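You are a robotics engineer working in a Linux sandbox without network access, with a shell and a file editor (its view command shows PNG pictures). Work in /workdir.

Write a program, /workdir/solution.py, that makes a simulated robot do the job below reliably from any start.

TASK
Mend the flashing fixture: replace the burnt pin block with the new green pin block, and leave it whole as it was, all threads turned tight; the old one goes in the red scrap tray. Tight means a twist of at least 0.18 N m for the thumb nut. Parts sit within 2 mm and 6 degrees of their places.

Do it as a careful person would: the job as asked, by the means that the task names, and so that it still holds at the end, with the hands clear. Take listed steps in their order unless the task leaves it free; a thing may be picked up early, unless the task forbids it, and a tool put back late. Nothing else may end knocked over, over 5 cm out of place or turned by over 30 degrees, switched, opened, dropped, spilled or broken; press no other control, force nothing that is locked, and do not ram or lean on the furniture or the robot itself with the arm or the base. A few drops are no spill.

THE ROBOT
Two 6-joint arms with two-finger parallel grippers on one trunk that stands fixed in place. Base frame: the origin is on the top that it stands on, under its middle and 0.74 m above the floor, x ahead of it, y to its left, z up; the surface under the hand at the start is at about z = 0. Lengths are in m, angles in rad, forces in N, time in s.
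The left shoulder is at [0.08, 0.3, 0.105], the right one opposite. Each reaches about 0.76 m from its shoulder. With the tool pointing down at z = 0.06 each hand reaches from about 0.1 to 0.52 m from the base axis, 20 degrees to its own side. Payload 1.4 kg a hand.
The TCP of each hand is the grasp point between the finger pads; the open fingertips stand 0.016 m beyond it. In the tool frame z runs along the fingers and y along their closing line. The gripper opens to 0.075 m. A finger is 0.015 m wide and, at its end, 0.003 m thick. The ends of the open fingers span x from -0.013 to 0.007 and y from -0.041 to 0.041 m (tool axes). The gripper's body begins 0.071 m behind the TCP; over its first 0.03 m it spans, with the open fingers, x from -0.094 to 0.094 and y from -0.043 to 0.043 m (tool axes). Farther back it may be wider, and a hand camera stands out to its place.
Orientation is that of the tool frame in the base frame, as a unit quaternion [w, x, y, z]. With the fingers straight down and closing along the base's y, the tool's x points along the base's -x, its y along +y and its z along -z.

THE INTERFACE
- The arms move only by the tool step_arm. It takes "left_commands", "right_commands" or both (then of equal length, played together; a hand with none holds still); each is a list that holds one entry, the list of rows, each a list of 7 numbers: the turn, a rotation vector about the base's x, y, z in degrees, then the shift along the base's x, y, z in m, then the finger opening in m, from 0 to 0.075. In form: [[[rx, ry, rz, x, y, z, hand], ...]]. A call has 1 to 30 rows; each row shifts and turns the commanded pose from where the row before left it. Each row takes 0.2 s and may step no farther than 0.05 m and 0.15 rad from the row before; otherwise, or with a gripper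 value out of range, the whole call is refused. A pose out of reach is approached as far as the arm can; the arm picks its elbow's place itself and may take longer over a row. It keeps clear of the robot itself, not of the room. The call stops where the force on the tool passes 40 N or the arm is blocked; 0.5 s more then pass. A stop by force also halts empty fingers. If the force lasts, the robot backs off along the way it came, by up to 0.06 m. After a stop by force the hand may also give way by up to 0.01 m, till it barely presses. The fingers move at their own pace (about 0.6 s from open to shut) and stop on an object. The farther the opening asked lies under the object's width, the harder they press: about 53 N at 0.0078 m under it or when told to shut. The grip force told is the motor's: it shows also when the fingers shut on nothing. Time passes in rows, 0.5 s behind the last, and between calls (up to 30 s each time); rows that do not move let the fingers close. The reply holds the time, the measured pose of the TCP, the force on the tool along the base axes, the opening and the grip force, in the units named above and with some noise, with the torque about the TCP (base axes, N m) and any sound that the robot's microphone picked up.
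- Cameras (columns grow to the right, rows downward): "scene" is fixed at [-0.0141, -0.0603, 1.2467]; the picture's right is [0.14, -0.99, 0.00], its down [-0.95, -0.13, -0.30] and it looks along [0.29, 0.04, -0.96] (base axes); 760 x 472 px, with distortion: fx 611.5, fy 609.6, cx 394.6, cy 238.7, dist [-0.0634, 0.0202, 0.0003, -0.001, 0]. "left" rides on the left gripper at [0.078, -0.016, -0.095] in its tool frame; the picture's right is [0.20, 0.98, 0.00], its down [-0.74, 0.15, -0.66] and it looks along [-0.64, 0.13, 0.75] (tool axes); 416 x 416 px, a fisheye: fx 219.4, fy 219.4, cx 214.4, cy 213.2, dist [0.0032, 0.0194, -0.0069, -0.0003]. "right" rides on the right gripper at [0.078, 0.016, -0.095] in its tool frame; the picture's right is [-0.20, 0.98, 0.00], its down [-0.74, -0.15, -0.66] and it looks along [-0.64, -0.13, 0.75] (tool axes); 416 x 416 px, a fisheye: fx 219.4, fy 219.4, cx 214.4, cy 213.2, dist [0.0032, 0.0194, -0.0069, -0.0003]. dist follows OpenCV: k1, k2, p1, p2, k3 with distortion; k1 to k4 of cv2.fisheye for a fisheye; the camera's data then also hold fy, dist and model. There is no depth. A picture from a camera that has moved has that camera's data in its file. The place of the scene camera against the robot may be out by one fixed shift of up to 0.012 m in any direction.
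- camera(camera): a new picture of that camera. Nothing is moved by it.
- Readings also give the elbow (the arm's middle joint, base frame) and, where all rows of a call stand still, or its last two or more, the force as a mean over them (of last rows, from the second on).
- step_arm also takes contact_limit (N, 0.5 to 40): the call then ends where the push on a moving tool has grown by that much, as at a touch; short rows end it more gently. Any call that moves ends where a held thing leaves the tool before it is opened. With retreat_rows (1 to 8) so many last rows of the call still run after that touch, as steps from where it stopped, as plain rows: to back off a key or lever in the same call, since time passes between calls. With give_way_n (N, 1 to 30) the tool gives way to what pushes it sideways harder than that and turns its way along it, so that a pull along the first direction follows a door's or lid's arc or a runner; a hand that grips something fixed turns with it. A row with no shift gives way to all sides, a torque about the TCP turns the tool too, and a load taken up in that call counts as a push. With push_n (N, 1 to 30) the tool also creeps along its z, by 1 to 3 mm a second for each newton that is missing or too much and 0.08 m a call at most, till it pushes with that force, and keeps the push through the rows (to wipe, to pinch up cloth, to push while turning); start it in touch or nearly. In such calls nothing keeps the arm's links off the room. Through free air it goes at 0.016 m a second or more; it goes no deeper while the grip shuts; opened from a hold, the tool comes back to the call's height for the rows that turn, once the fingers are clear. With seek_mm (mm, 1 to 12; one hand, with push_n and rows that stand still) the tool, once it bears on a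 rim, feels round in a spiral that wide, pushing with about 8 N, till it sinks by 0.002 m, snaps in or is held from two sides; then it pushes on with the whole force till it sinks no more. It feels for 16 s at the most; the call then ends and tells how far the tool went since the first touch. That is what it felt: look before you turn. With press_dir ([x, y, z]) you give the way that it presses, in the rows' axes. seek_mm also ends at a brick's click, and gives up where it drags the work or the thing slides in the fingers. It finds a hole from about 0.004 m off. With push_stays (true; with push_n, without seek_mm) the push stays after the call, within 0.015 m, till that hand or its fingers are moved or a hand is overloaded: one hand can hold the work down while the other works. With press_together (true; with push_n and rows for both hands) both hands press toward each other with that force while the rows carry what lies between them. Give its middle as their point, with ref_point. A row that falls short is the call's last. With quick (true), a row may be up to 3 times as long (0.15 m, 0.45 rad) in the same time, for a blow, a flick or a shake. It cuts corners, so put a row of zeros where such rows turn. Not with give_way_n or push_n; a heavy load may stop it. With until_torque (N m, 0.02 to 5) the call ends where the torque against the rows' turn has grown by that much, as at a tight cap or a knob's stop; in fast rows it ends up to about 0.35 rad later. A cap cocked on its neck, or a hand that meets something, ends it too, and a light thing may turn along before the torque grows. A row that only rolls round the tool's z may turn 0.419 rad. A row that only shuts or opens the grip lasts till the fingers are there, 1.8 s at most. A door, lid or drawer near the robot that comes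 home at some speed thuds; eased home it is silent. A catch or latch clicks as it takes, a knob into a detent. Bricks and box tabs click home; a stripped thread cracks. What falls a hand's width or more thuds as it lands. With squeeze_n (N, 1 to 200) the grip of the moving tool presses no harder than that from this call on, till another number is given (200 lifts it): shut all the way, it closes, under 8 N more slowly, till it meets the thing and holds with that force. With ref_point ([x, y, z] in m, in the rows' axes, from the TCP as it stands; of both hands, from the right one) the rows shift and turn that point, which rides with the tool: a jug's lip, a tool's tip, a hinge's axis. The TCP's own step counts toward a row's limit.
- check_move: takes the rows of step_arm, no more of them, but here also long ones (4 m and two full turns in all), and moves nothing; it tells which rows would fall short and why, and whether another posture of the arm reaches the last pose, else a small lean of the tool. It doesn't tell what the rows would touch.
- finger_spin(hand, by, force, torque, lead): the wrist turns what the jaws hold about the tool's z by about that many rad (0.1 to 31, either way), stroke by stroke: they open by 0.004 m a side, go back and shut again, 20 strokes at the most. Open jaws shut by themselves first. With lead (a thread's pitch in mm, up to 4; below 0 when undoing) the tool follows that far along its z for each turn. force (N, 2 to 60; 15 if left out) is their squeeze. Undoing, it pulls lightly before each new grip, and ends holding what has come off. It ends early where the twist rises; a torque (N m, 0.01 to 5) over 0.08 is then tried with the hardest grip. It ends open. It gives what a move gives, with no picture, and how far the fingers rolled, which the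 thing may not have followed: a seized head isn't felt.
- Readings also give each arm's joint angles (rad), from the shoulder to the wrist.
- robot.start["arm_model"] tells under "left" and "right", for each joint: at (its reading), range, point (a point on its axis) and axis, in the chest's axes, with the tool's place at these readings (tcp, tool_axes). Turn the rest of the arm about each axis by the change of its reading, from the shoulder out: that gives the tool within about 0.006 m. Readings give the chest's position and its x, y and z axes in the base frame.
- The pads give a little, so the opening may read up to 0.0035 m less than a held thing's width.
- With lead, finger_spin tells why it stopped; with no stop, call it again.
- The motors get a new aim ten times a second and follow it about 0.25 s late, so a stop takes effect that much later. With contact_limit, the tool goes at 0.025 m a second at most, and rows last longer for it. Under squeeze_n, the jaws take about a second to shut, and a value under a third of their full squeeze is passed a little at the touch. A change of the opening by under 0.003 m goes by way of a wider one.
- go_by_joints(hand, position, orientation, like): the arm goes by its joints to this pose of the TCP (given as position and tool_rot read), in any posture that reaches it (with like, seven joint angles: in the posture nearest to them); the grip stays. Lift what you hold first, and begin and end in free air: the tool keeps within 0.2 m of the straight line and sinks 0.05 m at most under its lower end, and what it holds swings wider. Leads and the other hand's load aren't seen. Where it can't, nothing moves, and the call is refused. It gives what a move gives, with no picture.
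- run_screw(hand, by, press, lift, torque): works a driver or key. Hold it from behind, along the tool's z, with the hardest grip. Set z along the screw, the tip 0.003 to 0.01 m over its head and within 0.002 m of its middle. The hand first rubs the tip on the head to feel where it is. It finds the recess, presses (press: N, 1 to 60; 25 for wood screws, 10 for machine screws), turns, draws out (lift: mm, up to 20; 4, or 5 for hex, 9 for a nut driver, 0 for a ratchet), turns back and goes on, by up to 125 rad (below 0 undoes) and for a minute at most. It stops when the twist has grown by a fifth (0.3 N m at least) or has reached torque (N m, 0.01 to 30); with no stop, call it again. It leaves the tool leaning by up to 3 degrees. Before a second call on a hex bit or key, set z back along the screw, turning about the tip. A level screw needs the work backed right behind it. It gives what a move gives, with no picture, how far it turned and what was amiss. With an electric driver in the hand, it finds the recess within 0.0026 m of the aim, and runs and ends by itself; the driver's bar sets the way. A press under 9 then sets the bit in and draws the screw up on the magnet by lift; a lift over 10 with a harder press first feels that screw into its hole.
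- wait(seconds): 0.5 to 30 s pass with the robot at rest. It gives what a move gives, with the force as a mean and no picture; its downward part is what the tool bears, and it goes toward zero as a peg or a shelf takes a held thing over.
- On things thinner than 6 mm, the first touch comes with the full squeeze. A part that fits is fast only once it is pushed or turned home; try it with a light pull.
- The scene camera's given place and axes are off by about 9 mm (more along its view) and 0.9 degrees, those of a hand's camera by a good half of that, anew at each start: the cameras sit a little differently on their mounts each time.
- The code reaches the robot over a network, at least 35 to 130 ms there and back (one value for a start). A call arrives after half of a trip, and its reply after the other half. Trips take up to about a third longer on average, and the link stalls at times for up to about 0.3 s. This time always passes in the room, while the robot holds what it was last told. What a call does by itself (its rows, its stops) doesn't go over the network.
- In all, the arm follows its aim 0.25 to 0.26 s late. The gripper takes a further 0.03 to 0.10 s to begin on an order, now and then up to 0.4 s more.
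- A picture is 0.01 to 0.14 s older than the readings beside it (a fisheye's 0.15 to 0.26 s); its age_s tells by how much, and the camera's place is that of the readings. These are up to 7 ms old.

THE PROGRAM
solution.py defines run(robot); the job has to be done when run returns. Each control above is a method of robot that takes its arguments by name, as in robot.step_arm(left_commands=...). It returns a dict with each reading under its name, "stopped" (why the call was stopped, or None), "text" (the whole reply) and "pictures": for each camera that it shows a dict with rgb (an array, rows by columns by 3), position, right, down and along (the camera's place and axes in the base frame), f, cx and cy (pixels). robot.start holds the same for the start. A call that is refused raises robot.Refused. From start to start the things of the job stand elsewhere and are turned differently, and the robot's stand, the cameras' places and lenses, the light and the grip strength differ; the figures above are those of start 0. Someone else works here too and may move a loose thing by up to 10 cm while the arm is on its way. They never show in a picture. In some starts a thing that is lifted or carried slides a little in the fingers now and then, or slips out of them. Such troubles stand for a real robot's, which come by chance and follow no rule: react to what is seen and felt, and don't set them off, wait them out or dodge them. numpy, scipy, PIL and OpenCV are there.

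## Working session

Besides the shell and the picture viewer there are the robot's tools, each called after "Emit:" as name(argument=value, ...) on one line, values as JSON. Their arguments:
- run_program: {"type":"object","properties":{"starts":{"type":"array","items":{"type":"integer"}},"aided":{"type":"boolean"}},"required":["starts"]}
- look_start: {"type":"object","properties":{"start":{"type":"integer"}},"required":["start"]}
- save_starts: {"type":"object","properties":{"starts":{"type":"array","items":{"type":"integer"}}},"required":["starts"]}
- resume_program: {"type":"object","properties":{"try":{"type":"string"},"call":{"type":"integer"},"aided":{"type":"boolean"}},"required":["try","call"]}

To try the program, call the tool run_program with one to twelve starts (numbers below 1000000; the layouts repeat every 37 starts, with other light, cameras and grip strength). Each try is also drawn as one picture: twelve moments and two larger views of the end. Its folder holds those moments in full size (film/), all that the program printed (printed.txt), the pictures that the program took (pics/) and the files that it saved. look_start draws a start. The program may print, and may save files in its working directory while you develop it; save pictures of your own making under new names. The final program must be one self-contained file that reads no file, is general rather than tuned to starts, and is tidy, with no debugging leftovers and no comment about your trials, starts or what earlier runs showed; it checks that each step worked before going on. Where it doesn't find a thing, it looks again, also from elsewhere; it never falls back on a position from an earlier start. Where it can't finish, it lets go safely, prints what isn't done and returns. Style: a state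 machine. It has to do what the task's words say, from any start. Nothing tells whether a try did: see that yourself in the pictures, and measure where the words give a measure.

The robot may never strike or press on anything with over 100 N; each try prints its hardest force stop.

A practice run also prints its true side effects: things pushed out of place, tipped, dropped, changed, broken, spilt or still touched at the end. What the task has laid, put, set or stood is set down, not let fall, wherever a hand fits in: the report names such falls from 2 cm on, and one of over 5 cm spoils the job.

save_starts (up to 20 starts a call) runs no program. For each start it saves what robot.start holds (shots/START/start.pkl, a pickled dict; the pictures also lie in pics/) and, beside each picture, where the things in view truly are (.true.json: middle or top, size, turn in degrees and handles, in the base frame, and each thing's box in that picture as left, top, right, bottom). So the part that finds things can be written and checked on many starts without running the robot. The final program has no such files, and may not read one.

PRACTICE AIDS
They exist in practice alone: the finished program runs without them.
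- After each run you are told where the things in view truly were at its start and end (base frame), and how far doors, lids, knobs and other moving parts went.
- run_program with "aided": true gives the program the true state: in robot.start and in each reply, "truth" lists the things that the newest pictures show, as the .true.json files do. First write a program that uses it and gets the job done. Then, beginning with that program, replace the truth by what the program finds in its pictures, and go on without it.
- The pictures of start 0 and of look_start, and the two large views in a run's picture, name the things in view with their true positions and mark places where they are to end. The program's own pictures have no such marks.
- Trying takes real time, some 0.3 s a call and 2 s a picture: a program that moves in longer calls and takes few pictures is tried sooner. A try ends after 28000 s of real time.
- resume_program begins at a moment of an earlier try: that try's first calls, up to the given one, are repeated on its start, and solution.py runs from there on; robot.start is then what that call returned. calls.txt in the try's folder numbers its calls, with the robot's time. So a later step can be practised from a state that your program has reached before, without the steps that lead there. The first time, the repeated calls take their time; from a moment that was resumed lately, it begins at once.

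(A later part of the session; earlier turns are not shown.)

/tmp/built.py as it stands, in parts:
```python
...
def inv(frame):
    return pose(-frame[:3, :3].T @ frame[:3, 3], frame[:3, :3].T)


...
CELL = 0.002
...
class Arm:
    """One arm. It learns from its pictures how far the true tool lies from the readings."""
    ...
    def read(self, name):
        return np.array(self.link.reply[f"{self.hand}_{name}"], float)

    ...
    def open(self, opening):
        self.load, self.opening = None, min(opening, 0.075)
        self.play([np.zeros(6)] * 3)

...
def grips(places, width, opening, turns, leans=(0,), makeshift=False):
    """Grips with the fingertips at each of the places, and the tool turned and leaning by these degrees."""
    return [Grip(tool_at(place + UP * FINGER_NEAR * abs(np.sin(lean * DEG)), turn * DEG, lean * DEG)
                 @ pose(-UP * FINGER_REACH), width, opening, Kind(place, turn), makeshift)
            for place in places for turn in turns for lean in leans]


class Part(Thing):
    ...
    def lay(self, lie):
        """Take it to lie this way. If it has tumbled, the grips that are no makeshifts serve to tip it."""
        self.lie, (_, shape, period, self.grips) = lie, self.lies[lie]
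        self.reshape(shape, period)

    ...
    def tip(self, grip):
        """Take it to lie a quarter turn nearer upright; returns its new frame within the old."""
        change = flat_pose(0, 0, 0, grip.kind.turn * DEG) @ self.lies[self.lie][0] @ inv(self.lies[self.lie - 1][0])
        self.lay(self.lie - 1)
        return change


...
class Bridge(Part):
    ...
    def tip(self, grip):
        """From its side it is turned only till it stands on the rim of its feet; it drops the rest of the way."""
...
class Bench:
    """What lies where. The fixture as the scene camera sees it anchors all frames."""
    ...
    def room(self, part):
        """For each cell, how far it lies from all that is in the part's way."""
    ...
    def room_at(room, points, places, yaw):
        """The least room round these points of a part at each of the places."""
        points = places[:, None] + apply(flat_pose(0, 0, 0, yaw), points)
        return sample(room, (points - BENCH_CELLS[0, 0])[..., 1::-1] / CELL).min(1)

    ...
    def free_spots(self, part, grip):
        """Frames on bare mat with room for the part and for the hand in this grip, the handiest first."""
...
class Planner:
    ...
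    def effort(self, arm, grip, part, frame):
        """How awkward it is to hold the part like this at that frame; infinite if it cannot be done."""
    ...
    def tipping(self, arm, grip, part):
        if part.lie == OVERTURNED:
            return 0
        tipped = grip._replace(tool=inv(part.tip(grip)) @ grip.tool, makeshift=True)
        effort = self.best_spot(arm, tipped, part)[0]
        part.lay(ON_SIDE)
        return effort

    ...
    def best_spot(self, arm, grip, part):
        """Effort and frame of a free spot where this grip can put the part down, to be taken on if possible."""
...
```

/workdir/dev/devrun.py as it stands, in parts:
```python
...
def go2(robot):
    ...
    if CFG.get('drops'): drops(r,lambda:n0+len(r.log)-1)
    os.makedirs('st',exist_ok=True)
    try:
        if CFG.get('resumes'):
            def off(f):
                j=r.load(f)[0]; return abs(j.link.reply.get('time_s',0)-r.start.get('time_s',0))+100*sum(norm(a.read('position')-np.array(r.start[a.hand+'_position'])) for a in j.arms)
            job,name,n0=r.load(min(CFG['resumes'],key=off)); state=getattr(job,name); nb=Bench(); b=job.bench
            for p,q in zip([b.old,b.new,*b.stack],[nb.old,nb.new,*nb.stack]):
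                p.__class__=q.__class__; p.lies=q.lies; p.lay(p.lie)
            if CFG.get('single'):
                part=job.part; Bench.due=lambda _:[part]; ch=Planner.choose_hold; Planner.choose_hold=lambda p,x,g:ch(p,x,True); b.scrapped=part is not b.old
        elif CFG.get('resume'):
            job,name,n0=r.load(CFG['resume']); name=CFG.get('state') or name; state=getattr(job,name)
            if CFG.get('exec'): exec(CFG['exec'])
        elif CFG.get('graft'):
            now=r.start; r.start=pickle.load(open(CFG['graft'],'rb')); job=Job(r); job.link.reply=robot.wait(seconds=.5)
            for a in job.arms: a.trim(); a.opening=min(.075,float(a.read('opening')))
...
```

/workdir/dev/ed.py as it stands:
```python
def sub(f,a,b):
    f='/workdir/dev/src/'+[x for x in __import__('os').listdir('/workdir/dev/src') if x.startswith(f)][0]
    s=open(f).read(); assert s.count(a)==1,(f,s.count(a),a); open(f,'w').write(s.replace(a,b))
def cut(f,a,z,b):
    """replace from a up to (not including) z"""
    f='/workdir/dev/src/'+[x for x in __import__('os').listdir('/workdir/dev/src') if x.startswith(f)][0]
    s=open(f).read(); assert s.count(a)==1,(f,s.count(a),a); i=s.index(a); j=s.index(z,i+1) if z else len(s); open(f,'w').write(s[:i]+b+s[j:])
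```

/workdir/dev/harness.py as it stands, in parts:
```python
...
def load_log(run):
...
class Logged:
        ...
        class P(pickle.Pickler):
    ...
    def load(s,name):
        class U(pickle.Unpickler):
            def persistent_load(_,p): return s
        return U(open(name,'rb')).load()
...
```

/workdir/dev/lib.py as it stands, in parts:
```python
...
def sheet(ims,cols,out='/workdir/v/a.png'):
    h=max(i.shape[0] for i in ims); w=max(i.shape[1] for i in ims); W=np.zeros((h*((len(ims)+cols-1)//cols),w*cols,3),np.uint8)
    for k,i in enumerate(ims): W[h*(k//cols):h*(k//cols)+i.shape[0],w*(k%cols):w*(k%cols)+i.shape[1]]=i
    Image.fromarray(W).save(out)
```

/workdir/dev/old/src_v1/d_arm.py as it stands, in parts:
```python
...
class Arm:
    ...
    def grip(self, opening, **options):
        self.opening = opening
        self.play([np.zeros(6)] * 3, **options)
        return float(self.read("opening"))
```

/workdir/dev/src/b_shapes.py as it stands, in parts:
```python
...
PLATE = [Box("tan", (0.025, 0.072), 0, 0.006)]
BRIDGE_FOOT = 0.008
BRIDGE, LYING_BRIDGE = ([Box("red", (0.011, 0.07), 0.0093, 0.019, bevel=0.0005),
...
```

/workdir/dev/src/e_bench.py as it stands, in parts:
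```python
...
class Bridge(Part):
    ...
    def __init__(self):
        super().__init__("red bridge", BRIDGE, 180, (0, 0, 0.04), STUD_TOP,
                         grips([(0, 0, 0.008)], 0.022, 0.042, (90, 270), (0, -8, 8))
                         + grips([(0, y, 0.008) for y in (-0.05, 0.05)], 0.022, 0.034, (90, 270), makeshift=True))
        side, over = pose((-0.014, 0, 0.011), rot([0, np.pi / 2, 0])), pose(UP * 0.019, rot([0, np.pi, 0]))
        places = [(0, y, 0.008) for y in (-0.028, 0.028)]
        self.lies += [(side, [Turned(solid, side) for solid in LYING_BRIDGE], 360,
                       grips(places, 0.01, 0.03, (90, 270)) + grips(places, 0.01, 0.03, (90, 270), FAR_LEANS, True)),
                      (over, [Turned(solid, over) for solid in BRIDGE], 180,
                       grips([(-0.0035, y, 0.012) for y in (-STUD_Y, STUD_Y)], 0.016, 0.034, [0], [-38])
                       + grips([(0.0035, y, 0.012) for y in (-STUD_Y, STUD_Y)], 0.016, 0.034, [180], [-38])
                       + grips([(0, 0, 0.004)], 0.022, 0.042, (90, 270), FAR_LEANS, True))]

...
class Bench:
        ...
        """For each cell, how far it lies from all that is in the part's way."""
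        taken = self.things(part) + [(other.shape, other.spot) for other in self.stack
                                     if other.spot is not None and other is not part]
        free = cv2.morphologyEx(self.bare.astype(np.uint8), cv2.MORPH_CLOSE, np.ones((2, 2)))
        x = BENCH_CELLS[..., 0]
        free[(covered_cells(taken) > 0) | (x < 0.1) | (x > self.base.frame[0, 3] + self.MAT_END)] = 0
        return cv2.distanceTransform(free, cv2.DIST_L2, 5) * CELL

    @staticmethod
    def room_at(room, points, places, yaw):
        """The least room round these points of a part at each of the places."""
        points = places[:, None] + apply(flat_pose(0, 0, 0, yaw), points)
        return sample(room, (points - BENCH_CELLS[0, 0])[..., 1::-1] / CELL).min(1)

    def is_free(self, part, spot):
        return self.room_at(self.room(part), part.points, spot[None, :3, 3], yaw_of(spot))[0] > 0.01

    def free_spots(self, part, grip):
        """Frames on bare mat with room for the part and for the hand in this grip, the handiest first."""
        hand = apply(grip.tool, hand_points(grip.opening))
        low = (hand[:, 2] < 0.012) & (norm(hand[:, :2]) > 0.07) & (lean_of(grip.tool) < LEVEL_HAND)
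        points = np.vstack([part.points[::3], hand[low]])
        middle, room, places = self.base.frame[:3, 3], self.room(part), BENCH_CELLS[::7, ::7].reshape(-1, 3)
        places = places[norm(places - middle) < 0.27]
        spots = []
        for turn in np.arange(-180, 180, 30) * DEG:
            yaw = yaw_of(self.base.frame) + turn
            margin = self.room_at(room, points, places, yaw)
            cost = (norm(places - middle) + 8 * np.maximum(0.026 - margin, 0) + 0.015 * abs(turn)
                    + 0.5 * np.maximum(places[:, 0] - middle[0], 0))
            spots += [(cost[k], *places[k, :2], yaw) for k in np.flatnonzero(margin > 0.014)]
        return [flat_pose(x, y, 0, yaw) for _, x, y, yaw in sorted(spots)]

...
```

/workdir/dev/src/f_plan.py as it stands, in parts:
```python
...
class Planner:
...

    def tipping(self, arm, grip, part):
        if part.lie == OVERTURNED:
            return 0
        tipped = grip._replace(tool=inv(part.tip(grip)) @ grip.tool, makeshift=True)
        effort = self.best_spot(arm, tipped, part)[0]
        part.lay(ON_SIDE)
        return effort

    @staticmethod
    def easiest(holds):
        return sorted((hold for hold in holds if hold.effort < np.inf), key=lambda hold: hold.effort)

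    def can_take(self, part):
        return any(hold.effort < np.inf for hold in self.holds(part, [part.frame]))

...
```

```bash
cd /workdir/dev; cat devrun.py nutdrop.py wrapper.py; sed -e "s/for run,n0,k1 in .*/for run,n0,k1 in (('059_start169',142,150),('059_start173',343,350)):/" -e "s/p.lay(p.lie)$/p.lay(p.lie); p.fallen=p is job.part/" t35.py > t39.py; python t39.py
```

```text
"""Development runner: traces the states, logs all calls, dumps the state at each transition."""
import sys,os,pickle,time,json,traceback
sys.path.insert(0,'/workdir/dev')
import numpy as np
import lib
from lib import *
from harness import Logged
CFG=json.load(open('/workdir/dev/cfg.json')) if os.path.exists('/workdir/dev/cfg.json') else {}
def tstr(r,name):
    if 'nut' in name: name='thumb nut'
    t=r.truth(name) or []
    return ' '.join(f"{(np.array(x['centre'])*1000).round(1).tolist()} y{x['yaw']} t{x['tilt']}" for x in t)
def hooks(r,N):
    V=CFG.get('verbose')
    r.looks=[]
    tb=Arm.take_bearings
    def take(self,p,parts,others=(),least=.55):
        cam=p.camera; f=tb(self,p,parts,others,least)
        r.looks.append(dict(n=N(),hand=self.hand,before=cam,camera=p.camera,mount=self.mount,opening=float(self.read('opening')),parts=parts,others=others,quality=f.quality,count=f.count,step=f.step,pixels=getattr(f,'pixels',None),met=getattr(f,'met',None),hold=self.hold if self.load else None,load=self.load and self.load.name,tool=self.tool(),doubt=self.tool_doubt()))
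        return f
    Arm.take_bearings=take
    lo=Arm.lower
    def lower(self,tool,expected,**k):
        x=lo(self,tool,expected,**k); print(f'    [{N()}] lower {x} z-expected {(self.tool()[2,3]-expected)*1000:.1f} xy {gap(self.tool(),tool)[:2]*1000}'); return x
    Arm.lower=lower
    nh=Job.nut_height
    def nut_height(self,nut):
        h=nh(self,nut); r.nh.append(f'{h*1000:.1f}/{nut.frame[2,3]*1000:.1f}'); return h
    Job.nut_height=nut_height; r.nh=[]
    ss=Bench.shows_seated
    def shows_seated(self,pictures,part):
        x=ss(self,pictures,part); o=[]
        for picture in pictures:
            q,f=self.fit(picture,part,self.seat_of(part),self.FLAT); off=gap(f,self.seat_of(part)); o.append(f'{off[:2]*1000} {off[5]/DEG:.1f} q{q:.2f}')
        print(f'    [{N()}] seat off',*o,x); return x
    Bench.shows_seated=shows_seated
def drops(r,N):
    """Practice only: lets loads go at random moments of their travel."""
    rng=np.random.default_rng([CFG.get('seed',0),int(abs(r.start['left_position'][0])*1e6),int(abs(r.start['right_position'][1])*1e6),int(r.start['pictures']['scene']['f']*10)])
    tv=Job.travel; seen=set()
    def travel(self,goal):
        a=self.arm
        if a.load:
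            key=(a.load.name,self.visits['grasp',a.load],self.visits['unscrew',a.load])
            new=key not in seen; seen.add(key)
            if new and rng.random()<CFG['drops'].get(a.load.name.split()[-1],0) and self.troubles[a.load]<4:
                steps=a.steps([a.reading_for(t) for t in self.planner.route(a,goal)],.025)+[np.zeros(6)]*2
                k=int(rng.integers(1,len(steps)-1)); first=max(0,k-26)
                if first: a.play(steps[:first])
                rows=a.rows(steps[first:k+2]); R=rows[a.hand+'_commands'][0]
                for row in R[k-first:]: row[6]=min(a.grip.width+.008,.075)
                a.link.call('step_arm',**rows); print(f'    [{N()}] DROP {a.load.name} row {k}/{len(steps)}')
                a.aim=a.reading(); a.play([np.zeros(6)]*5); a.play([np.zeros(6)]*5)
        return tv(self,goal)
    Job.travel=travel
def go(robot):
    out=sys.stdout; sys.stdout=open('trace.txt','w',buffering=1)
    try: go2(robot)
    except Exception: traceback.print_exc(file=sys.stdout); raise
    finally:
        sys.stdout.close(); sys.stdout=out
        print(*[l[:90] for l in open('trace.txt') if not l.startswith(('[',' ')) and not (CFG.get('drops') and 'slipped' in l)][-2:],sep='')
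def go2(robot):
    r=Logged(robot); n0=0; hooks(r,lambda:n0+len(r.log)-1)
    if CFG.get('drops'): drops(r,lambda:n0+len(r.log)-1)
    os.makedirs('st',exist_ok=True)
    try:
        if CFG.get('resumes'):
            def off(f):
                j=r.load(f)[0]; return abs(j.link.reply.get('time_s',0)-r.start.get('time_s',0))+100*sum(norm(a.read('position')-np.array(r.start[a.hand+'_position'])) for a in j.arms)
            job,name,n0=r.load(min(CFG['resumes'],key=off)); state=getattr(job,name); nb=Bench(); b=job.bench
            for p,q in zip([b.old,b.new,*b.stack],[nb.old,nb.new,*nb.stack]):
                p.__class__=q.__class__; p.lies=q.lies; p.lay(p.lie)
            if CFG.get('single'):
                part=job.part; Bench.due=lambda _:[part]; ch=Planner.choose_hold; Planner.choose_hold=lambda p,x,g:ch(p,x,True); b.scrapped=part is not b.old
        elif CFG.get('resume'):
            job,name,n0=r.load(CFG['resume']); name=CFG.get('state') or name; state=getattr(job,name)
            if CFG.get('exec'): exec(CFG['exec'])
        elif CFG.get('graft'):
            now=r.start; r.start=pickle.load(open(CFG['graft'],'rb')); job=Job(r); job.link.reply=robot.wait(seconds=.5)
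            for a in job.arms: a.trim(); a.opening=min(.075,float(a.read('opening')))
            for a in job.arms: job.arm=a; job.travel(a.home)
            job.begin(); job.survey(); job.allot(); nut=job.part=eval(CFG['lost'])
            nut.seated=nut.tight=False; nut.handled=True; nut.frame=raised(nut.frame,.02); state=job.find
            Bench.due=lambda b:[nut]; ch=Planner.choose_hold; Planner.choose_hold=lambda p,part,g:ch(p,part,True)
        else:
            job=Job(r); state=job.begin
        while state:
            n=n0+len(r.log)-1; t=time.time(); name=state.__name__
            r.dump((job,name,n),f'st/{n:04d}_{name}.pkl')
            state=job.advance(state)
            p=job.part
            if name not in('choose','deliver'):
                print(f"[{n}] {name} {job.arm.hand[0]} {p.name if p else ''} lie{p.lie if p else ''} {job.link.reply.get('time_s',0):.0f}s/{time.time()-t:.0f}s",tstr(r,p.name) if p else '',flush=True)
            if r.nh: print('    nut',*r.nh); r.nh.clear()
            if CFG.get('exp') and name=='allot': __import__(CFG['exp']).go(job,r); break
            if CFG.get('stop') and eval(CFG['stop']): break
    finally:
        r.save(); pickle.dump(r.looks,open('looks.pkl','wb'))
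"""Practice only: drops one part over the fixture again and again, and recovers it."""
from lib import *
import devrun
def go(job,r):
    b=job.bench; C=devrun.CFG; rng=np.random.default_rng(int(r.start['pictures']['scene']['f']*100)+C.get('seed',0))
    if isinstance(C['part'],list):
        import os,re
        m=re.search(r'start(\d+)',os.getcwd()); i=int(m.group(1)) if m else int(rng.integers(1000))
        C['part']=C['part'][i%len(C['part'])]; print('    PART',C['part'],os.getcwd())
    part=b.nuts[int(rng.integers(2))] if C['part']=='nut' else getattr(b,C['part'])
    N=lambda:len(r.log)-1
    def run(state,until):
        while state and not until(state):
            n=N(); name=state.__name__; t=time.time(); r.dump((job,name,n),f'st/{n:04d}_{name}.pkl'); state=job.advance(state)
            if name not in('choose','deliver'): print(f"[{n}] {name} {job.arm.hand[0]} {job.part.name} lie{job.part.lie} {job.link.reply.get('time_s',0):.0f}s/{time.time()-t:.0f}s",devrun.tstr(r,job.part.name),flush=True)
            if job.troubles[job.part]>=6 or max(job.visits.values())>=14: return None
        return state
    held=lambda s:s==job.deliver and job.arm.load is part and part.lie==0 and not job.arm.grip.makeshift
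    if C['part']=='nut': Bench.due=lambda _:[part]
    state=run(job.choose,held); out=[]; t0=time.time()
    Bench.due=lambda _:[part]; ch=Planner.choose_hold; Planner.choose_hold=lambda p,x,g:ch(p,x,True)
    for k in range(C['count']):
        if not state or time.time()-t0>C.get('secs',900): break
        a=job.arm; job.troubles.clear(); job.visits.clear(); part.tried=[]
        goal=job.planner.choose_goal(a,a.present_grip(),part)
        if goal is None or part is b.old: goal=b.seat_of(part)
        try:
            if k: job.travel(raised(goal,part.entry+.008-goal[2,3])@inv(a.hold))
            spot=job.planner.choose_spot(a,a.present_grip(),part); way=rng.uniform(0,2*np.pi); t=a.tool()
            to=raised(spot,.035)@inv(a.hold) if rng.random()<.4 else moved(t,np.r_[.06*np.cos(way),.06*np.sin(way),0,0,0,0])
            steps=a.steps([a.reading_for(x) for x in job.planner.route(a,to)],.02)+[np.zeros(6)]*3
            j=int(rng.integers(1,min(len(steps)-2,4))); rows=a.rows(steps[:j+2])
            for row in rows[a.hand+'_commands'][0][j:]: row[6]=min(a.grip.width+.008,.075)
            a.link.call('step_arm',**rows); a.aim=a.reading(); a.play([np.zeros(6)]*5); a.play([np.zeros(6)]*5)
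        except Trouble as e: print('    setup:',e)
        if a.load: continue
        job.link.shot('scene'); n=N(); where=devrun.tstr(r,part.name); print(f'    [{n}] DROP',where)
        state=run(job.recover,held)
        out.append(f"{'ok' if state else 'FAIL'}{job.troubles[part]}/{N()-n}")
        print('    RESULT',out[-1],where)
    print('drops',C['part'],*out)
import sys; sys.path.insert(0,'/workdir/dev')
import devrun
def run(robot):
    devrun.go(robot)
059_start169 2 right e3.6 Kind(place=(0, 0, 0.004), turn=90) True lean 0 0.2s
   spot [130.  64.   0.] yaw -1 effort 0.7 lean 0 low 4.0 slack 26 1.0s [ 1.4   0.6   1.46  1.08  1.57 -0.16] [-0. -0. -0.]
   route 21 0.11199999999999996
059_start173 2 left e9.4 Kind(place=(0, 0, 0.004), turn=270) True lean 15 0.2s
   spot [228. 190.   0.] yaw 119 effort 1.3 lean 15 low 4.0 slack 34 1.1s [ 0.6  -0.25  2.44  0.83  1.8   1.1 ] [-0. -0. -0.]
   route 21 0.10489600760399853
059_start169 2 left e0.7 Kind(place=(-0.0035, 0.056, 0.012), turn=0) False lean 38 0.2s
   spot [312. 148.   0.] yaw 29 effort 0.0 lean 52 low -14.7 slack 27 16.1s [ 0.97 -0.15  2.53  0.65  2.47  1.43] [-0. -0. -0.]
   route 15 0.1089662450805362
059_start173 2 left e0.1 Kind(place=(-0.0035, -0.056, 0.012), turn=0) False lean 38 0.1sTraceback (most recent call last):
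  File "/workdir/dev/t39.py", line 20, in <module>
    t0=time.time(); spot=P.choose_spot(a,a.present_grip(),t); end=spot@inv(a.hold); pts=apply(end,hand_points(.019))
                         ~~~~~~~~~~~~~^^^^^^^^^^^^^^^^^^^^^^
  File "/tmp/built.py", line 1598, in choose_spot
    raise Trouble(f"there is no room to put the {part.name} down")
lib.Trouble: there is no room to put the red bridge down
```

```bash
cd /workdir/dev; cat > t40.py <<'E'
from lib import *
from harness import *
from t27 import pics
def refresh(job):
    b=job.bench; nb=Bench()
    for p,q in zip([b.old,b.new,*b.stack],[nb.old,nb.new,*nb.stack]): p.__class__=q.__class__; p.lies=q.lies; p.lay(p.lie); p.fallen=p is job.part
Arm.clears_body=lambda s,t:True
ims=[]
for run,n0 in (('059_start173',343),('059_start169',142),('059_start172',178),('059_start176',132)):
    log=load_log('../runs/'+run)
    class R: start=log[0][2]; Refused=Exception
    job,_,n=Logged(R).load(f'../runs/{run}/st/{n0:04d}_recover.pkl'); refresh(job); b=job.bench; t=job.part; P=job.planner
    t.frame=None; t.spot=None; out=[]
    for k in range(4):
        t.lay(2); g=t.grips[k]; g=g._replace(tool=inv(t.tip(g))@g.tool,makeshift=True); S=b.free_spots(t,g)
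        out.append((len(S),[sum(P.effort(a,g,t,s)<6 for s in S[:150]) for a in job.arms]))
    print(run,out)
    ims.append(cv2.cvtColor(np.clip(b.room(t)*5000,0,255).astype(np.uint8)[::-1,::-1].copy(),cv2.COLOR_GRAY2RGB))
print(CELL,ims[0].shape)
sheet(ims,4)
E
python t40.py
```

```text
059_start173 [(2, [0, 0]), (0, [0, 0]), (0, [0, 0]), (2, [0, 0])]
059_start169 [(8, [np.int64(1), 0]), (17, [np.int64(4), np.int64(6)]), (17, [np.int64(4), np.int64(6)]), (8, [np.int64(1), 0])]
059_start172 [(1, [np.int64(1), 0]), (6, [np.int64(3), 0]), (6, [np.int64(3), 0]), (1, [np.int64(1), 0])]
059_start176 [(3, [np.int64(1), 0]), (8, [np.int64(3), 0]), (8, [np.int64(3), 0]), (3, [np.int64(1), 0])]
0.002 (250, 440, 3)
```

View /workdir/v/a.png

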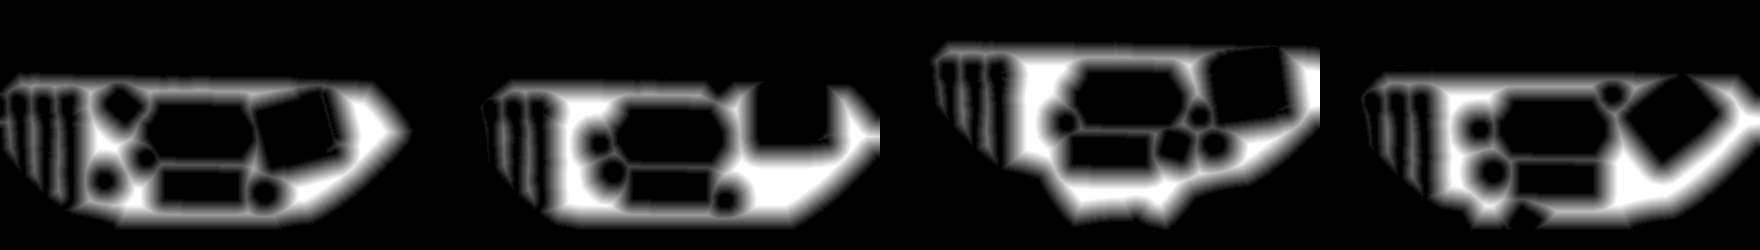

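```bash
cd /workdir/dev; python - <<'E'
from ed import *
sub('e_','''        points = np.vstack([part.points[::3], hand[low]])
''','')
sub('e_','''            margin = self.room_at(room, points, places, yaw)
''','''            margin = self.room_at(room, part.points[::3], places, yaw)
            if low.any():
                margin = np.minimum(margin, self.room_at(room, hand[low], places, yaw) + 0.011)
''')
E
python t40.py | sed 's/np.int64//g'; python t39.py
```

```text
059_start173 [(6, [0, 0]), (7, [(7), 0]), (7, [(7), 0]), (6, [0, 0])]
059_start169 [(24, [(5), (4)]), (40, [(16), (6)]), (40, [(16), (6)]), (24, [(5), (4)])]
059_start172 [(11, [(7), (1)]), (12, [(8), 0]), (12, [(8), 0]), (11, [(7), (1)])]
059_start176 [(15, [(4), (1)]), (26, [(12), (0)]), (26, [(12), (0)]), (15, [(4), (1)])]
0.002 (250, 440, 3)
059_start169 2 right e3.6 Kind(place=(0, 0, 0.004), turn=90) True lean 0 0.2s
   spot [130.  64.   0.] yaw -1 effort 0.7 lean 0 low 4.0 slack 26 0.9s [ 1.4   0.6   1.46  1.08  1.57 -0.16] [-0. -0. -0.]
   route 21 0.11199999999999996
059_start173 2 left e9.4 Kind(place=(0, 0, 0.004), turn=270) True lean 15 0.2s
   spot [228. 190.   0.] yaw 119 effort 1.3 lean 15 low 4.0 slack 34 0.7s [ 0.6  -0.25  2.44  0.83  1.8   1.1 ] [-0. -0. -0.]
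   route 21 0.10489600760399853
059_start169 2 left e0.7 Kind(place=(-0.0035, 0.056, 0.012), turn=0) False lean 38 0.1s
   spot [312. 148.   0.] yaw 29 effort 0.0 lean 52 low -14.7 slack 27 13.8s [ 0.97 -0.15  2.53  0.65  2.47  1.43] [-0. -0. -0.]
   route 15 0.1089662450805362
059_start173 2 left e0.1 Kind(place=(-0.0035, -0.056, 0.012), turn=0) False lean 38 0.1sTraceback (most recent call last):
  File "/workdir/dev/t39.py", line 20, in <module>
    t0=time.time(); spot=P.choose_spot(a,a.present_grip(),t); end=spot@inv(a.hold); pts=apply(end,hand_points(.019))
                         ~~~~~~~~~~~~~^^^^^^^^^^^^^^^^^^^^^^
  File "/tmp/built.py", line 1599, in choose_spot
    raise Trouble(f"there is no room to put the {part.name} down")
lib.Trouble: there is no room to put the red bridge down
```

```bash
cd /workdir/dev; python - <<'E'
from ed import *
cut('f_','    def tipping(self','    @staticmethod','''    def tipping(self, arm, grip, part):
        """The effort of putting the part down when this grip has tipped it."""
        lie = part.lie
        tipped = grip._replace(tool=inv(part.tip(grip)) @ grip.tool, makeshift=True)
        if part.lie == UPRIGHT:
            effort = self.best_spot(arm, tipped, part)[0]
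        else:
            spots = self.bench.free_spots(part, tipped)
            effort = min((self.effort(arm, tipped, part, spot) for spot in spots[::1 + len(spots) // 100]),
                         default=np.inf)
        part.lay(lie)
        return effort

''')
s=open('devrun.py').read()
s=s.replace("p.__class__=q.__class__; p.lies=q.lies; p.lay(p.lie)\n","p.__class__=q.__class__; p.lies=q.lies; p.lay(p.lie); p.fallen=p is job.part\n            b.tray.fallen=b.base.fallen=False\n")
open('devrun.py','w').write(s)
E
python t39.py
cat > cfg.json <<'E'
{"resumes":["/workdir/runs/059_start169/st/0142_recover.pkl","/workdir/runs/059_start173/st/0343_recover.pkl","/workdir/runs/059_start176/st/0132_recover.pkl"],"single":true,"stop":"sum(job.troubles.values())>=5 or max(job.visits.values())>=14 or job.part.seated"}
E
```

```text
059_start169 2 right e3.6 Kind(place=(0, 0, 0.004), turn=90) True lean 0 1.4s
   spot [130.  64.   0.] yaw -1 effort 0.7 lean 0 low 4.0 slack 26 2.6s [ 1.4   0.6   1.46  1.08  1.57 -0.16] [-0. -0. -0.]
   route 21 0.11199999999999996
059_start173 2 left e9.4 Kind(place=(0, 0, 0.004), turn=270) True lean 15 0.7s
   spot [298. 260.   0.] yaw 89 effort 0.0 lean 15 low 4.0 slack 39 1.4s [ 0.17 -0.13  2.35  0.66  1.61  0.15] [-0.  0. -0.]
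   route 18 0.06489600760399852
059_start169 2 left e0.7 Kind(place=(-0.0035, 0.056, 0.012), turn=0) False lean 38 1.4s
   spot [312. 148.   0.] yaw 29 effort 0.0 lean 52 low -14.7 slack 27 14.4s [ 0.97 -0.15  2.53  0.65  2.47  1.43] [-0. -0. -0.]
   route 15 0.1089662450805362
059_start173 2 left e0.0 Kind(place=(-0.0035, 0.056, 0.012), turn=0) False lean 38 0.6s
   spot [214. 190.   0.] yaw -91 effort 0.0 lean 52 low -14.7 slack 19 5.5s [-0.08 -0.03  2.43  0.86  0.67 -1.72] [ 0.  0. -0.]
   route 17 0.0689662450805362
059_start169 1 left e5.4 Kind(place=(0, 0.028, 0.008), turn=270) False lean 0 14.8s
   spot [368. 148.   0.] yaw -1 effort 5.1 lean 69 low -0.3 slack 11 1.4s [ 0.85  0.26  2.85 -1.01  2.34 -1.19] [-0.03  0.   -0.  ]
   route 10 0.06395422086095745
059_start173 1 left e5.7 Kind(place=(0, 0.028, 0.008), turn=90) False lean 0 5.5s
   spot [256. 204.   0.] yaw -61 effort 5.1 lean 69 low -0.3 slack 18 0.8s [-0.43  0.11  2.72  0.1   0.38  0.23] [-0.02  0.03 -0.  ]
   route 10 0.07195422086095746
```

Emit:
resume_program(try="059_start169", call=142, aided=true)

```text
start 169: the program ran to its end; ended at 739 s after 209 calls; force stops 0; side effects: none; picture: runs/060_start169/film.png
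truly, at the start (base frame, m): green pin block middle [0.42, -0.108, 0.009], turned 40.0 degrees; nest plate middle [0.3, -0.01, 0.037], turned -90.0 degrees; reference board middle [0.3, -0.01, 0.041], turned -90.0 degrees; red bridge middle [0.3, -0.01, 0.05], turned -90.0 degrees; thumb nut middle [0.3, 0.046, 0.066], turned -90.0 degrees; thumb nut middle [0.3, -0.066, 0.066], turned -90.0 degrees; red scrap tray top [0.345, -0.241, 0.004], turned -90.0 degrees; white plug middle [0.351, 0.291, 0.005], turned -90.0 degrees; blue plug middle [0.348, 0.345, 0.005], turned -90.0 degrees; white plug middle [0.351, 0.245, 0.005], turned -90.0 degrees; red scrap tray middle [0.345, -0.241, 0.014], turned -90.0 degrees; docked watch head middle [0.469, 0.42, 0.051], turned -20.0 degrees; blue plug middle [0.347, 0.391, 0.005], turned -90.0 degrees; red plug middle [0.348, 0.445, 0.005], turned -90.0 degrees; white lead middle [0.229, 0.268, 0.002]; blue lead middle [0.229, 0.368, 0.002]
truly, at the end (base frame, m): 
grasp, red bridge: the fingers do not get to its sides
grasp, red bridge: the fingers do not get to its sides
```

```bash
cd /workdir; d=$(ls -d runs/060* | head -1); echo $d; cut -c1-170 $d/trace.txt
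```

```text
runs/060_start169
[142] recover r red bridge lie0 340s/4s [402.0, -20.0, 10.0] y-109.0 t180
[144] check r red bridge lie2 340s/10s [402.0, -20.0, 10.0] y-109.0 t180
[146] pick r red bridge lie2 376s/36s [402.0, -20.0, 10.0] y-109.0 t180
[160] grasp r red bridge lie2 380s/10s [402.0, -17.0, 19.0] y-109.0 t179
    [168] lower True z-expected -0.9 xy [0.24 1.89]
[163] park r red bridge lie2 400s/40s [147.0, 76.0, 10.0] y-90.0 t180
[171] check r red bridge lie2 400s/2s [147.0, 76.0, 10.0] y-90.0 t180
[174] pick l red bridge lie2 425s/24s [147.0, 76.0, 10.0] y-90.0 t180
grasp, red bridge: the fingers do not get to its sides
[183] grasp l red bridge lie2 448s/31s [146.0, 77.0, 10.0] y-89.0 t180
[195] recover l red bridge lie2 451s/4s [146.0, 77.0, 10.0] y-89.0 t180
[197] check l red bridge lie2 451s/2s [146.0, 77.0, 10.0] y-89.0 t180
[199] pick l red bridge lie2 470s/26s [146.0, 77.0, 10.0] y-89.0 t180
grasp, red bridge: the fingers do not get to its sides
[210] grasp l red bridge lie2 502s/41s [145.0, 77.0, 10.0] y-89.0 t180
[226] recover l red bridge lie2 504s/4s [145.0, 77.0, 10.0] y-89.0 t180
[228] check l red bridge lie2 504s/2s [145.0, 77.0, 10.0] y-89.0 t180
[231] pick r red bridge lie2 534s/27s [145.0, 77.0, 10.0] y-89.0 t180
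[242] grasp r red bridge lie2 538s/7s [147.0, 80.0, 16.0] y-89.0 t180
    [250] lower True z-expected -6.6 xy [-0.33 -0.48]
[245] park r red bridge lie2 561s/44s [204.0, -244.0, 10.0] y150.0 t180
[253] check r red bridge lie2 561s/2s [204.0, -244.0, 10.0] y150.0 t180
[255] pick r red bridge lie2 588s/36s [204.0, -244.0, 10.0] y150.0 t180
grasp, red bridge: the fingers do not get to its sides
[268] grasp r red bridge lie2 609s/30s [204.0, -244.0, 10.0] y150.0 t180
[279] recover r red bridge lie2 612s/4s [204.0, -244.0, 10.0] y150.0 t180
[281] check r red bridge lie2 612s/2s [204.0, -244.0, 10.0] y150.0 t180
[283] pick r red bridge lie2 624s/19s [204.0, -244.0, 10.0] y150.0 t180
grasp, red bridge: the fingers do not get to its sides
[291] grasp r red bridge lie2 650s/33s [204.0, -243.0, 10.0] y151.0 t180
[304] recover r red bridge lie2 653s/3s [204.0, -243.0, 10.0] y151.0 t180
[306] check r red bridge lie2 653s/1s [204.0, -243.0, 10.0] y151.0 t180
[308] pick r red bridge lie2 678s/27s [204.0, -243.0, 10.0] y151.0 t180
[320] grasp r red bridge lie2 682s/6s [206.0, -243.0, 20.0] y150.0 t179
    [328] lower True z-expected -4.1 xy [-0.44 -1.12]
[323] park r red bridge lie2 704s/44s [205.0, -204.0, 10.0] y151.0 t180
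[331] check r red bridge lie2 704s/2s [205.0, -204.0, 10.0] y151.0 t180
[333] pick r red bridge lie2 720s/23s [205.0, -203.0, 10.0] y151.0 t180
grasp, red bridge: the fingers do not get to its sides
[341] grasp r red bridge lie2 739s/29s [206.0, -203.0, 10.0] y151.0 t180
```

```bash
cd /workdir/dev; python - <<'E'
from lib import *
log=pickle.load(open('../runs/060_start169/log.pkl','rb'))
for k,(n,a,r) in enumerate(log):
    if n=='step_arm' and 'squeeze_n' in a:
        h='left' if 'left_commands' in a else 'right'; print(k+142,h,r[h+'_opening'],r[h+'_position'][2],r[h+'_wrist_force'])
E
ls ../runs/060_start169/st | tr '\n' ' '
```

```text
161 right 0.0213 0.0215 [1.7, 2.3, 4.5]
184 left 0.0192 0.0314 [-2.2, 1.8, 1.9]
189 left 0.0192 0.0324 [1.5, -0.4, 0.7]
193 left 0.0192 0.0339 [-0.7, 1.6, 0.9]
211 left 0.0192 0.0315 [1.3, 0.5, 0.8]
217 left 0.0192 0.0332 [0.3, 1.0, 1.4]
221 left 0.0192 0.0339 [2.3, -0.9, -0.5]
243 right 0.0215 0.0184 [-0.3, -1.6, 2.6]
269 right 0.0192 0.0301 [0.6, -1.4, -0.4]
272 right 0.0192 0.0311 [1.2, -0.7, 1.1]
276 right 0.0192 0.0316 [1.0, -1.8, 2.4]
292 right 0.0192 0.03 [0.1, -1.3, 1.6]
298 right 0.0192 0.0304 [-1.8, 0.1, 1.5]
301 right 0.0192 0.0313 [0.9, -1.1, 2.0]
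321 right 0.0213 0.0201 [0.5, -0.6, 0.9]
342 right 0.0192 0.0317 [0.7, -0.8, 1.3]
346 right 0.0192 0.0328 [-1.8, 0.0, 1.5]
349 right 0.0192 0.0333 [0.3, -0.7, 2.1]
0142_recover.pkl 0144_check.pkl 0145_choose.pkl 0146_pick.pkl 0160_grasp.pkl 0163_deliver.pkl 0163_park.pkl 0171_check.pkl 0172_choose.pkl 0174_pick.pkl 0183_grasp.pkl 0195_recover.pkl 0197_check.pkl 0198_choose.pkl 0199_pick.pkl 0210_grasp.pkl 0226_recover.pkl 0228_check.pkl 0229_choose.pkl 0231_pick.pkl 0242_grasp.pkl 0245_deliver.pkl 0245_park.pkl 0253_check.pkl 0254_choose.pkl 0255_pick.pkl 0268_grasp.pkl 0279_recover.pkl 0281_check.pkl 0282_choose.pkl 0283_pick.pkl 0291_grasp.pkl 0304_recover.pkl 0306_check.pkl 0307_choose.pkl 0308_pick.pkl 0320_grasp.pkl 0323_deliver.pkl 0323_park.pkl 0331_check.pkl 0332_choose.pkl 0333_pick.pkl 0341_grasp.pkl 
```

```bash
cd /workdir/dev; python - <<'E'
from ed import *
sub('b_','BRIDGE_FOOT = 0.008','BRIDGE_FOOT = 0.01')
sub('e_',"0.016, 0.034, [0], [-38])","0.02, 0.038, [0], [-38])")
sub('e_',"0.016, 0.034, [180], [-38])","0.02, 0.038, [180], [-38])")
E
NP=5 timeout 100 python t34.py 058_start169 058_start173 2>&1 | cut -c1-150 > /tmp/o1 & NP=5 timeout 100 python t34.py 058_start176 059_start176 2>&1 | cut -c1-150 > /tmp/o2; wait; cat /tmp/o1 /tmp/o2
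```

```text
== 058_start169 red bridge true mid [80.  1. 11.]  y-83.0 t90
   167 True lie 1 [81.04  0.52 11.  ] yaw -173 tilt 0 q0.97 7.5s take True
   169 True lie 1 [80.83  1.18 11.  ] yaw -173 tilt 0 q0.94 0.1s take True
   171 True lie 1 [80.65 -0.02 11.  ] yaw -172 tilt 0 q0.93 0.1s take True
   173 True lie 1 [81.07  0.5  11.  ] yaw -173 tilt 0 q0.96 0.1s take True
   175 True lie 1 [80.84  0.68 11.  ] yaw -173 tilt 0 q0.92 0.1s take True
== 058_start173 red bridge true mid [-131.  -14.   11.]  y-126.0 t90
   183 True lie 1 [-132.84  -13.75   11.  ] yaw -36 tilt 0 q0.85 17.3s take True
   185 True lie 1 [-131.13  -13.88   11.  ] yaw -36 tilt 0 q0.73 9.6s take True
   187 True lie 1 [-133.15  -15.33   11.  ] yaw -34 tilt 0 q0.74 3.6s take True
   194 True lie 1 [-130.85  -14.19   11.  ] yaw -35 tilt 0 q0.90 0.6s take True
   201 True lie 1 [-131.13  -14.34   11.  ] yaw -36 tilt 0 q0.85 0.2s take True
== 058_start176 red bridge true mid [154. -26.  11.]  y-105.0 t90
   156 True lie 1 [155.46 -26.17  11.  ] yaw 165 tilt 0 q0.92 3.4s take True
   159 True lie 1 [155.69 -25.97  11.  ] yaw 165 tilt 0 q0.86 0.7s take True
   161 True lie 1 [154.98 -25.68  11.  ] yaw 165 tilt 0 q0.92 0.5s take True
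   169 True lie 1 [154.34 -26.84  11.  ] yaw 164 tilt 0 q0.88 0.2s take True
   177 True lie 1 [155.32 -26.26  11.  ] yaw 165 tilt 0 q0.95 0.4s take True
== 059_start176 red bridge true mid [113.  -7.  11.]  y-69.0 t90
   134 True lie 0 [107.46 -10.68   9.5 ] yaw 21 tilt 0 q0.96 1.7s take True
   137 True lie 1 [113.68  -6.42  11.  ] yaw -159 tilt 0 q0.87 4.7s take True
   140 True lie 1 [113.55  -6.54  11.  ] yaw -159 tilt 0 q0.92 0.4s take True
   145 True lie 1 [112.3   -6.51  11.  ] yaw -159 tilt 0 q0.83 2.6s take True
   152 False lie 1 [112.3   -6.51  11.  ] yaw -159 tilt 0 q0.00 3.6s take True
```

Emit:
resume_program(try="059_start169", call=142, aided=true)

```text
start 169: the program ran to its end; ended at 1161 s after 282 calls; force stops 0; side effects: none; picture: runs/061_start169/film.png
truly, at the start (base frame, m): green pin block middle [0.42, -0.108, 0.009], turned 40.0 degrees; nest plate middle [0.3, -0.01, 0.037], turned -90.0 degrees; reference board middle [0.3, -0.01, 0.041], turned -90.0 degrees; red bridge middle [0.3, -0.01, 0.05], turned -90.0 degrees; thumb nut middle [0.3, 0.046, 0.066], turned -90.0 degrees; thumb nut middle [0.3, -0.066, 0.066], turned -90.0 degrees; red scrap tray top [0.345, -0.241, 0.004], turned -90.0 degrees; white plug middle [0.351, 0.291, 0.005], turned -90.0 degrees; blue plug middle [0.348, 0.345, 0.005], turned -90.0 degrees; white plug middle [0.351, 0.245, 0.005], turned -90.0 degrees; red scrap tray middle [0.345, -0.241, 0.014], turned -90.0 degrees; docked watch head middle [0.469, 0.42, 0.051], turned -20.0 degrees; blue plug middle [0.347, 0.391, 0.005], turned -90.0 degrees; red plug middle [0.348, 0.445, 0.005], turned -90.0 degrees; white lead middle [0.229, 0.268, 0.002]; blue lead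 middle [0.229, 0.368, 0.002]
truly, at the end (base frame, m): green pin block middle [0.42, -0.108, 0.009], turned 40.0 degrees; nest plate middle [0.3, -0.01, 0.037], turned -90.0 degrees; reference board middle [0.3, -0.01, 0.041], turned -90.0 degrees; red bridge middle [0.361, 0.182, 0.01], turned 66.0 degrees; thumb nut middle [0.265, 0.129, 0.007], turned -79.0 degrees; thumb nut middle [0.176, -0.12, 0.007], turned 88.0 degrees; red scrap tray top [0.345, -0.241, 0.004], turned -90.0 degrees; white plug middle [0.34, 0.275, 0.005], turned -78.0 degrees; white plug middle [0.339, 0.312, 0.005], turned -84.0 degrees; blue plug middle [0.348, 0.345, 0.005], turned -90.0 degrees; white lead middle [0.218, 0.277, 0.002]; red scrap tray middle [0.345, -0.241, 0.014], turned -90.0 degrees; blue plug middle [0.347, 0.391, 0.005], turned -90.0 degrees; blue lead middle [0.229, 0.368, 0.002]; red plug middle [0.348, 0.445, 0.005], turned -90.0 degrees; docked watch head middle [0.469, 0.42, 0.051], turned -20.0 degrees
park, red bridge: the way is out of the left arm's reach
recover, red bridge: the way is out of the left arm's reach
```

```bash
cd /workdir; d=$(ls -d runs/061* | head -1); echo $d; cut -c1-170 $d/trace.txt
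```

```text
runs/061_start169
[142] recover r red bridge lie0 340s/4s [402.0, -20.0, 10.0] y-109.0 t180
[144] check r red bridge lie2 340s/12s [402.0, -20.0, 10.0] y-109.0 t180
[146] pick r red bridge lie2 375s/29s [402.0, -20.0, 10.0] y-109.0 t180
[159] grasp r red bridge lie2 379s/8s [404.0, -17.0, 19.0] y-109.0 t179
    [167] lower True z-expected -0.2 xy [0.58 0.26]
[162] park r red bridge lie2 400s/37s [147.0, 79.0, 10.0] y-90.0 t180
[170] check r red bridge lie2 400s/2s [147.0, 79.0, 10.0] y-90.0 t180
[173] pick l red bridge lie2 430s/30s [147.0, 79.0, 10.0] y-90.0 t180
[184] grasp l red bridge lie1 434s/9s [149.0, 78.0, 15.0] y-90.0 t179
    [192] lower True z-expected -3.3 xy [1.75 0.11]
[187] park l red bridge lie1 476s/97s [323.0, 159.0, 11.0] y-60.0 t90
[195] check l red bridge lie1 476s/3s [323.0, 159.0, 11.0] y-60.0 t90
pick, red bridge: it does not show under the hand
[197] pick l red bridge lie1 530s/39s [323.0, 159.0, 11.0] y-60.0 t90
[207] recover l red bridge lie1 537s/7s [323.0, 159.0, 11.0] y-60.0 t90
[209] check l red bridge lie1 537s/5s [323.0, 159.0, 11.0] y-60.0 t90
[211] pick l red bridge lie1 564s/8s [323.0, 159.0, 11.0] y-60.0 t90
pick, red bridge: it does not show under the hand
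[214] pick l red bridge lie1 602s/20s [323.0, 159.0, 11.0] y-60.0 t90
[218] recover l red bridge lie1 610s/8s [323.0, 159.0, 11.0] y-60.0 t90
[220] check l red bridge lie1 610s/3s [323.0, 159.0, 11.0] y-60.0 t90
[222] pick l red bridge lie1 645s/29s [323.0, 159.0, 11.0] y-60.0 t90
[233] grasp l red bridge lie0 649s/8s [326.0, 160.0, 19.0] y-61.0 t90
    [242] lower True z-expected -7.9 xy [2.3  1.72]
[236] park l red bridge lie0 670s/48s [264.0, 171.0, 10.0] y34.0 t180
[246] check l red bridge lie2 670s/8s [264.0, 171.0, 10.0] y34.0 t180
[248] pick l red bridge lie2 704s/29s [264.0, 171.0, 10.0] y34.0 t180
[261] grasp l red bridge lie2 708s/7s [265.0, 169.0, 19.0] y34.0 t180
    [269] lower True z-expected -3.8 xy [1.26 1.96]
[264] park l red bridge lie2 727s/32s [300.0, 191.0, 10.0] y180.0 t180
[272] check l red bridge lie2 727s/2s [300.0, 191.0, 10.0] y180.0 t180
[274] pick l red bridge lie2 744s/21s [300.0, 191.0, 10.0] y180.0 t180
[282] grasp l red bridge lie1 748s/8s [301.0, 191.0, 17.0] y180.0 t180
    [291] lower True z-expected -2.2 xy [ 1.81 -1.45]
[285] park l red bridge lie1 787s/80s [391.0, 217.0, 11.0] y91.0 t90
[294] check l red bridge lie1 787s/2s [391.0, 217.0, 11.0] y91.0 t90
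[296] pick l red bridge lie1 846s/45s [391.0, 217.0, 11.0] y91.0 t90
[308] grasp l red bridge lie0 850s/9s [400.0, 216.0, 17.0] y91.0 t89
    [320] lower True z-expected -2.6 xy [14.8 -2.5]
park, red bridge: the left arm did not get through: out of reach
[311] park l red bridge lie0 872s/41s [389.0, 160.0, 11.0] y94.0 t10
[324] recover l red bridge lie0 875s/4s [419.0, 163.0, 10.0] y101.0 t180
[326] check l red bridge lie0 875s/4s [419.0, 163.0, 10.0] y101.0 t180
[327] find l red bridge lie2 884s/18s [419.0, 163.0, 10.0] y101.0 t180
[330] pick l red bridge lie2 908s/18s [419.0, 163.0, 10.0] y101.0 t180
[338] grasp l red bridge lie2 912s/8s [421.0, 162.0, 16.0] y101.0 t180
    [346] lower True z-expected -3.3 xy [-1.42 -1.22]
[341] park l red bridge lie2 929s/27s [226.0, 186.0, 10.0] y180.0 t180
[349] check l red bridge lie2 929s/2s [226.0, 186.0, 10.0] y180.0 t180
[351] pick l red bridge lie2 947s/19s [226.0, 186.0, 10.0] y180.0 t180
[360] grasp l red bridge lie1 952s/8s [227.0, 186.0, 17.0] y180.0 t179
    [369] lower True z-expected -1.7 xy [ 3.25 -0.42]
[363] park l red bridge lie1 998s/89s [392.0, 232.0, 11.0] y91.0 t90
[372] check l red bridge lie1 998s/2s [392.0, 232.0, 11.0] y91.0 t90
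[374] pick l red bridge lie1 1056s/39s [392.0, 232.0, 11.0] y91.0 t90
[385] grasp l red bridge lie0 1060s/7s [403.0, 232.0, 18.0] y91.0 t86
    [393] lower True z-expected -2.4 xy [9.12 1.22]
[388] park l red bridge lie0 1078s/38s [387.0, 175.0, 11.0] y85.0 t90
[397] check l red bridge lie1 1078s/5s [387.0, 175.0, 11.0] y85.0 t90
[399] pick l red bridge lie1 1139s/43s [387.0, 175.0, 11.0] y85.0 t90
[412] grasp l red bridge lie0 1143s/7s [384.0, 180.0, 17.0] y85.0 t90
    [420] lower True z-expected -2.4 xy [-2.88  2.72]
park, red bridge: the way is out of the left arm's reach
[415] park l red bridge lie0 1160s/33s [361.0, 182.0, 10.0] y66.0 t0
recover, red bridge: the way is out of the left arm's reach
[423] recover l red bridge lie0 1161s/2s [361.0, 182.0, 10.0] y66.0 t0
```

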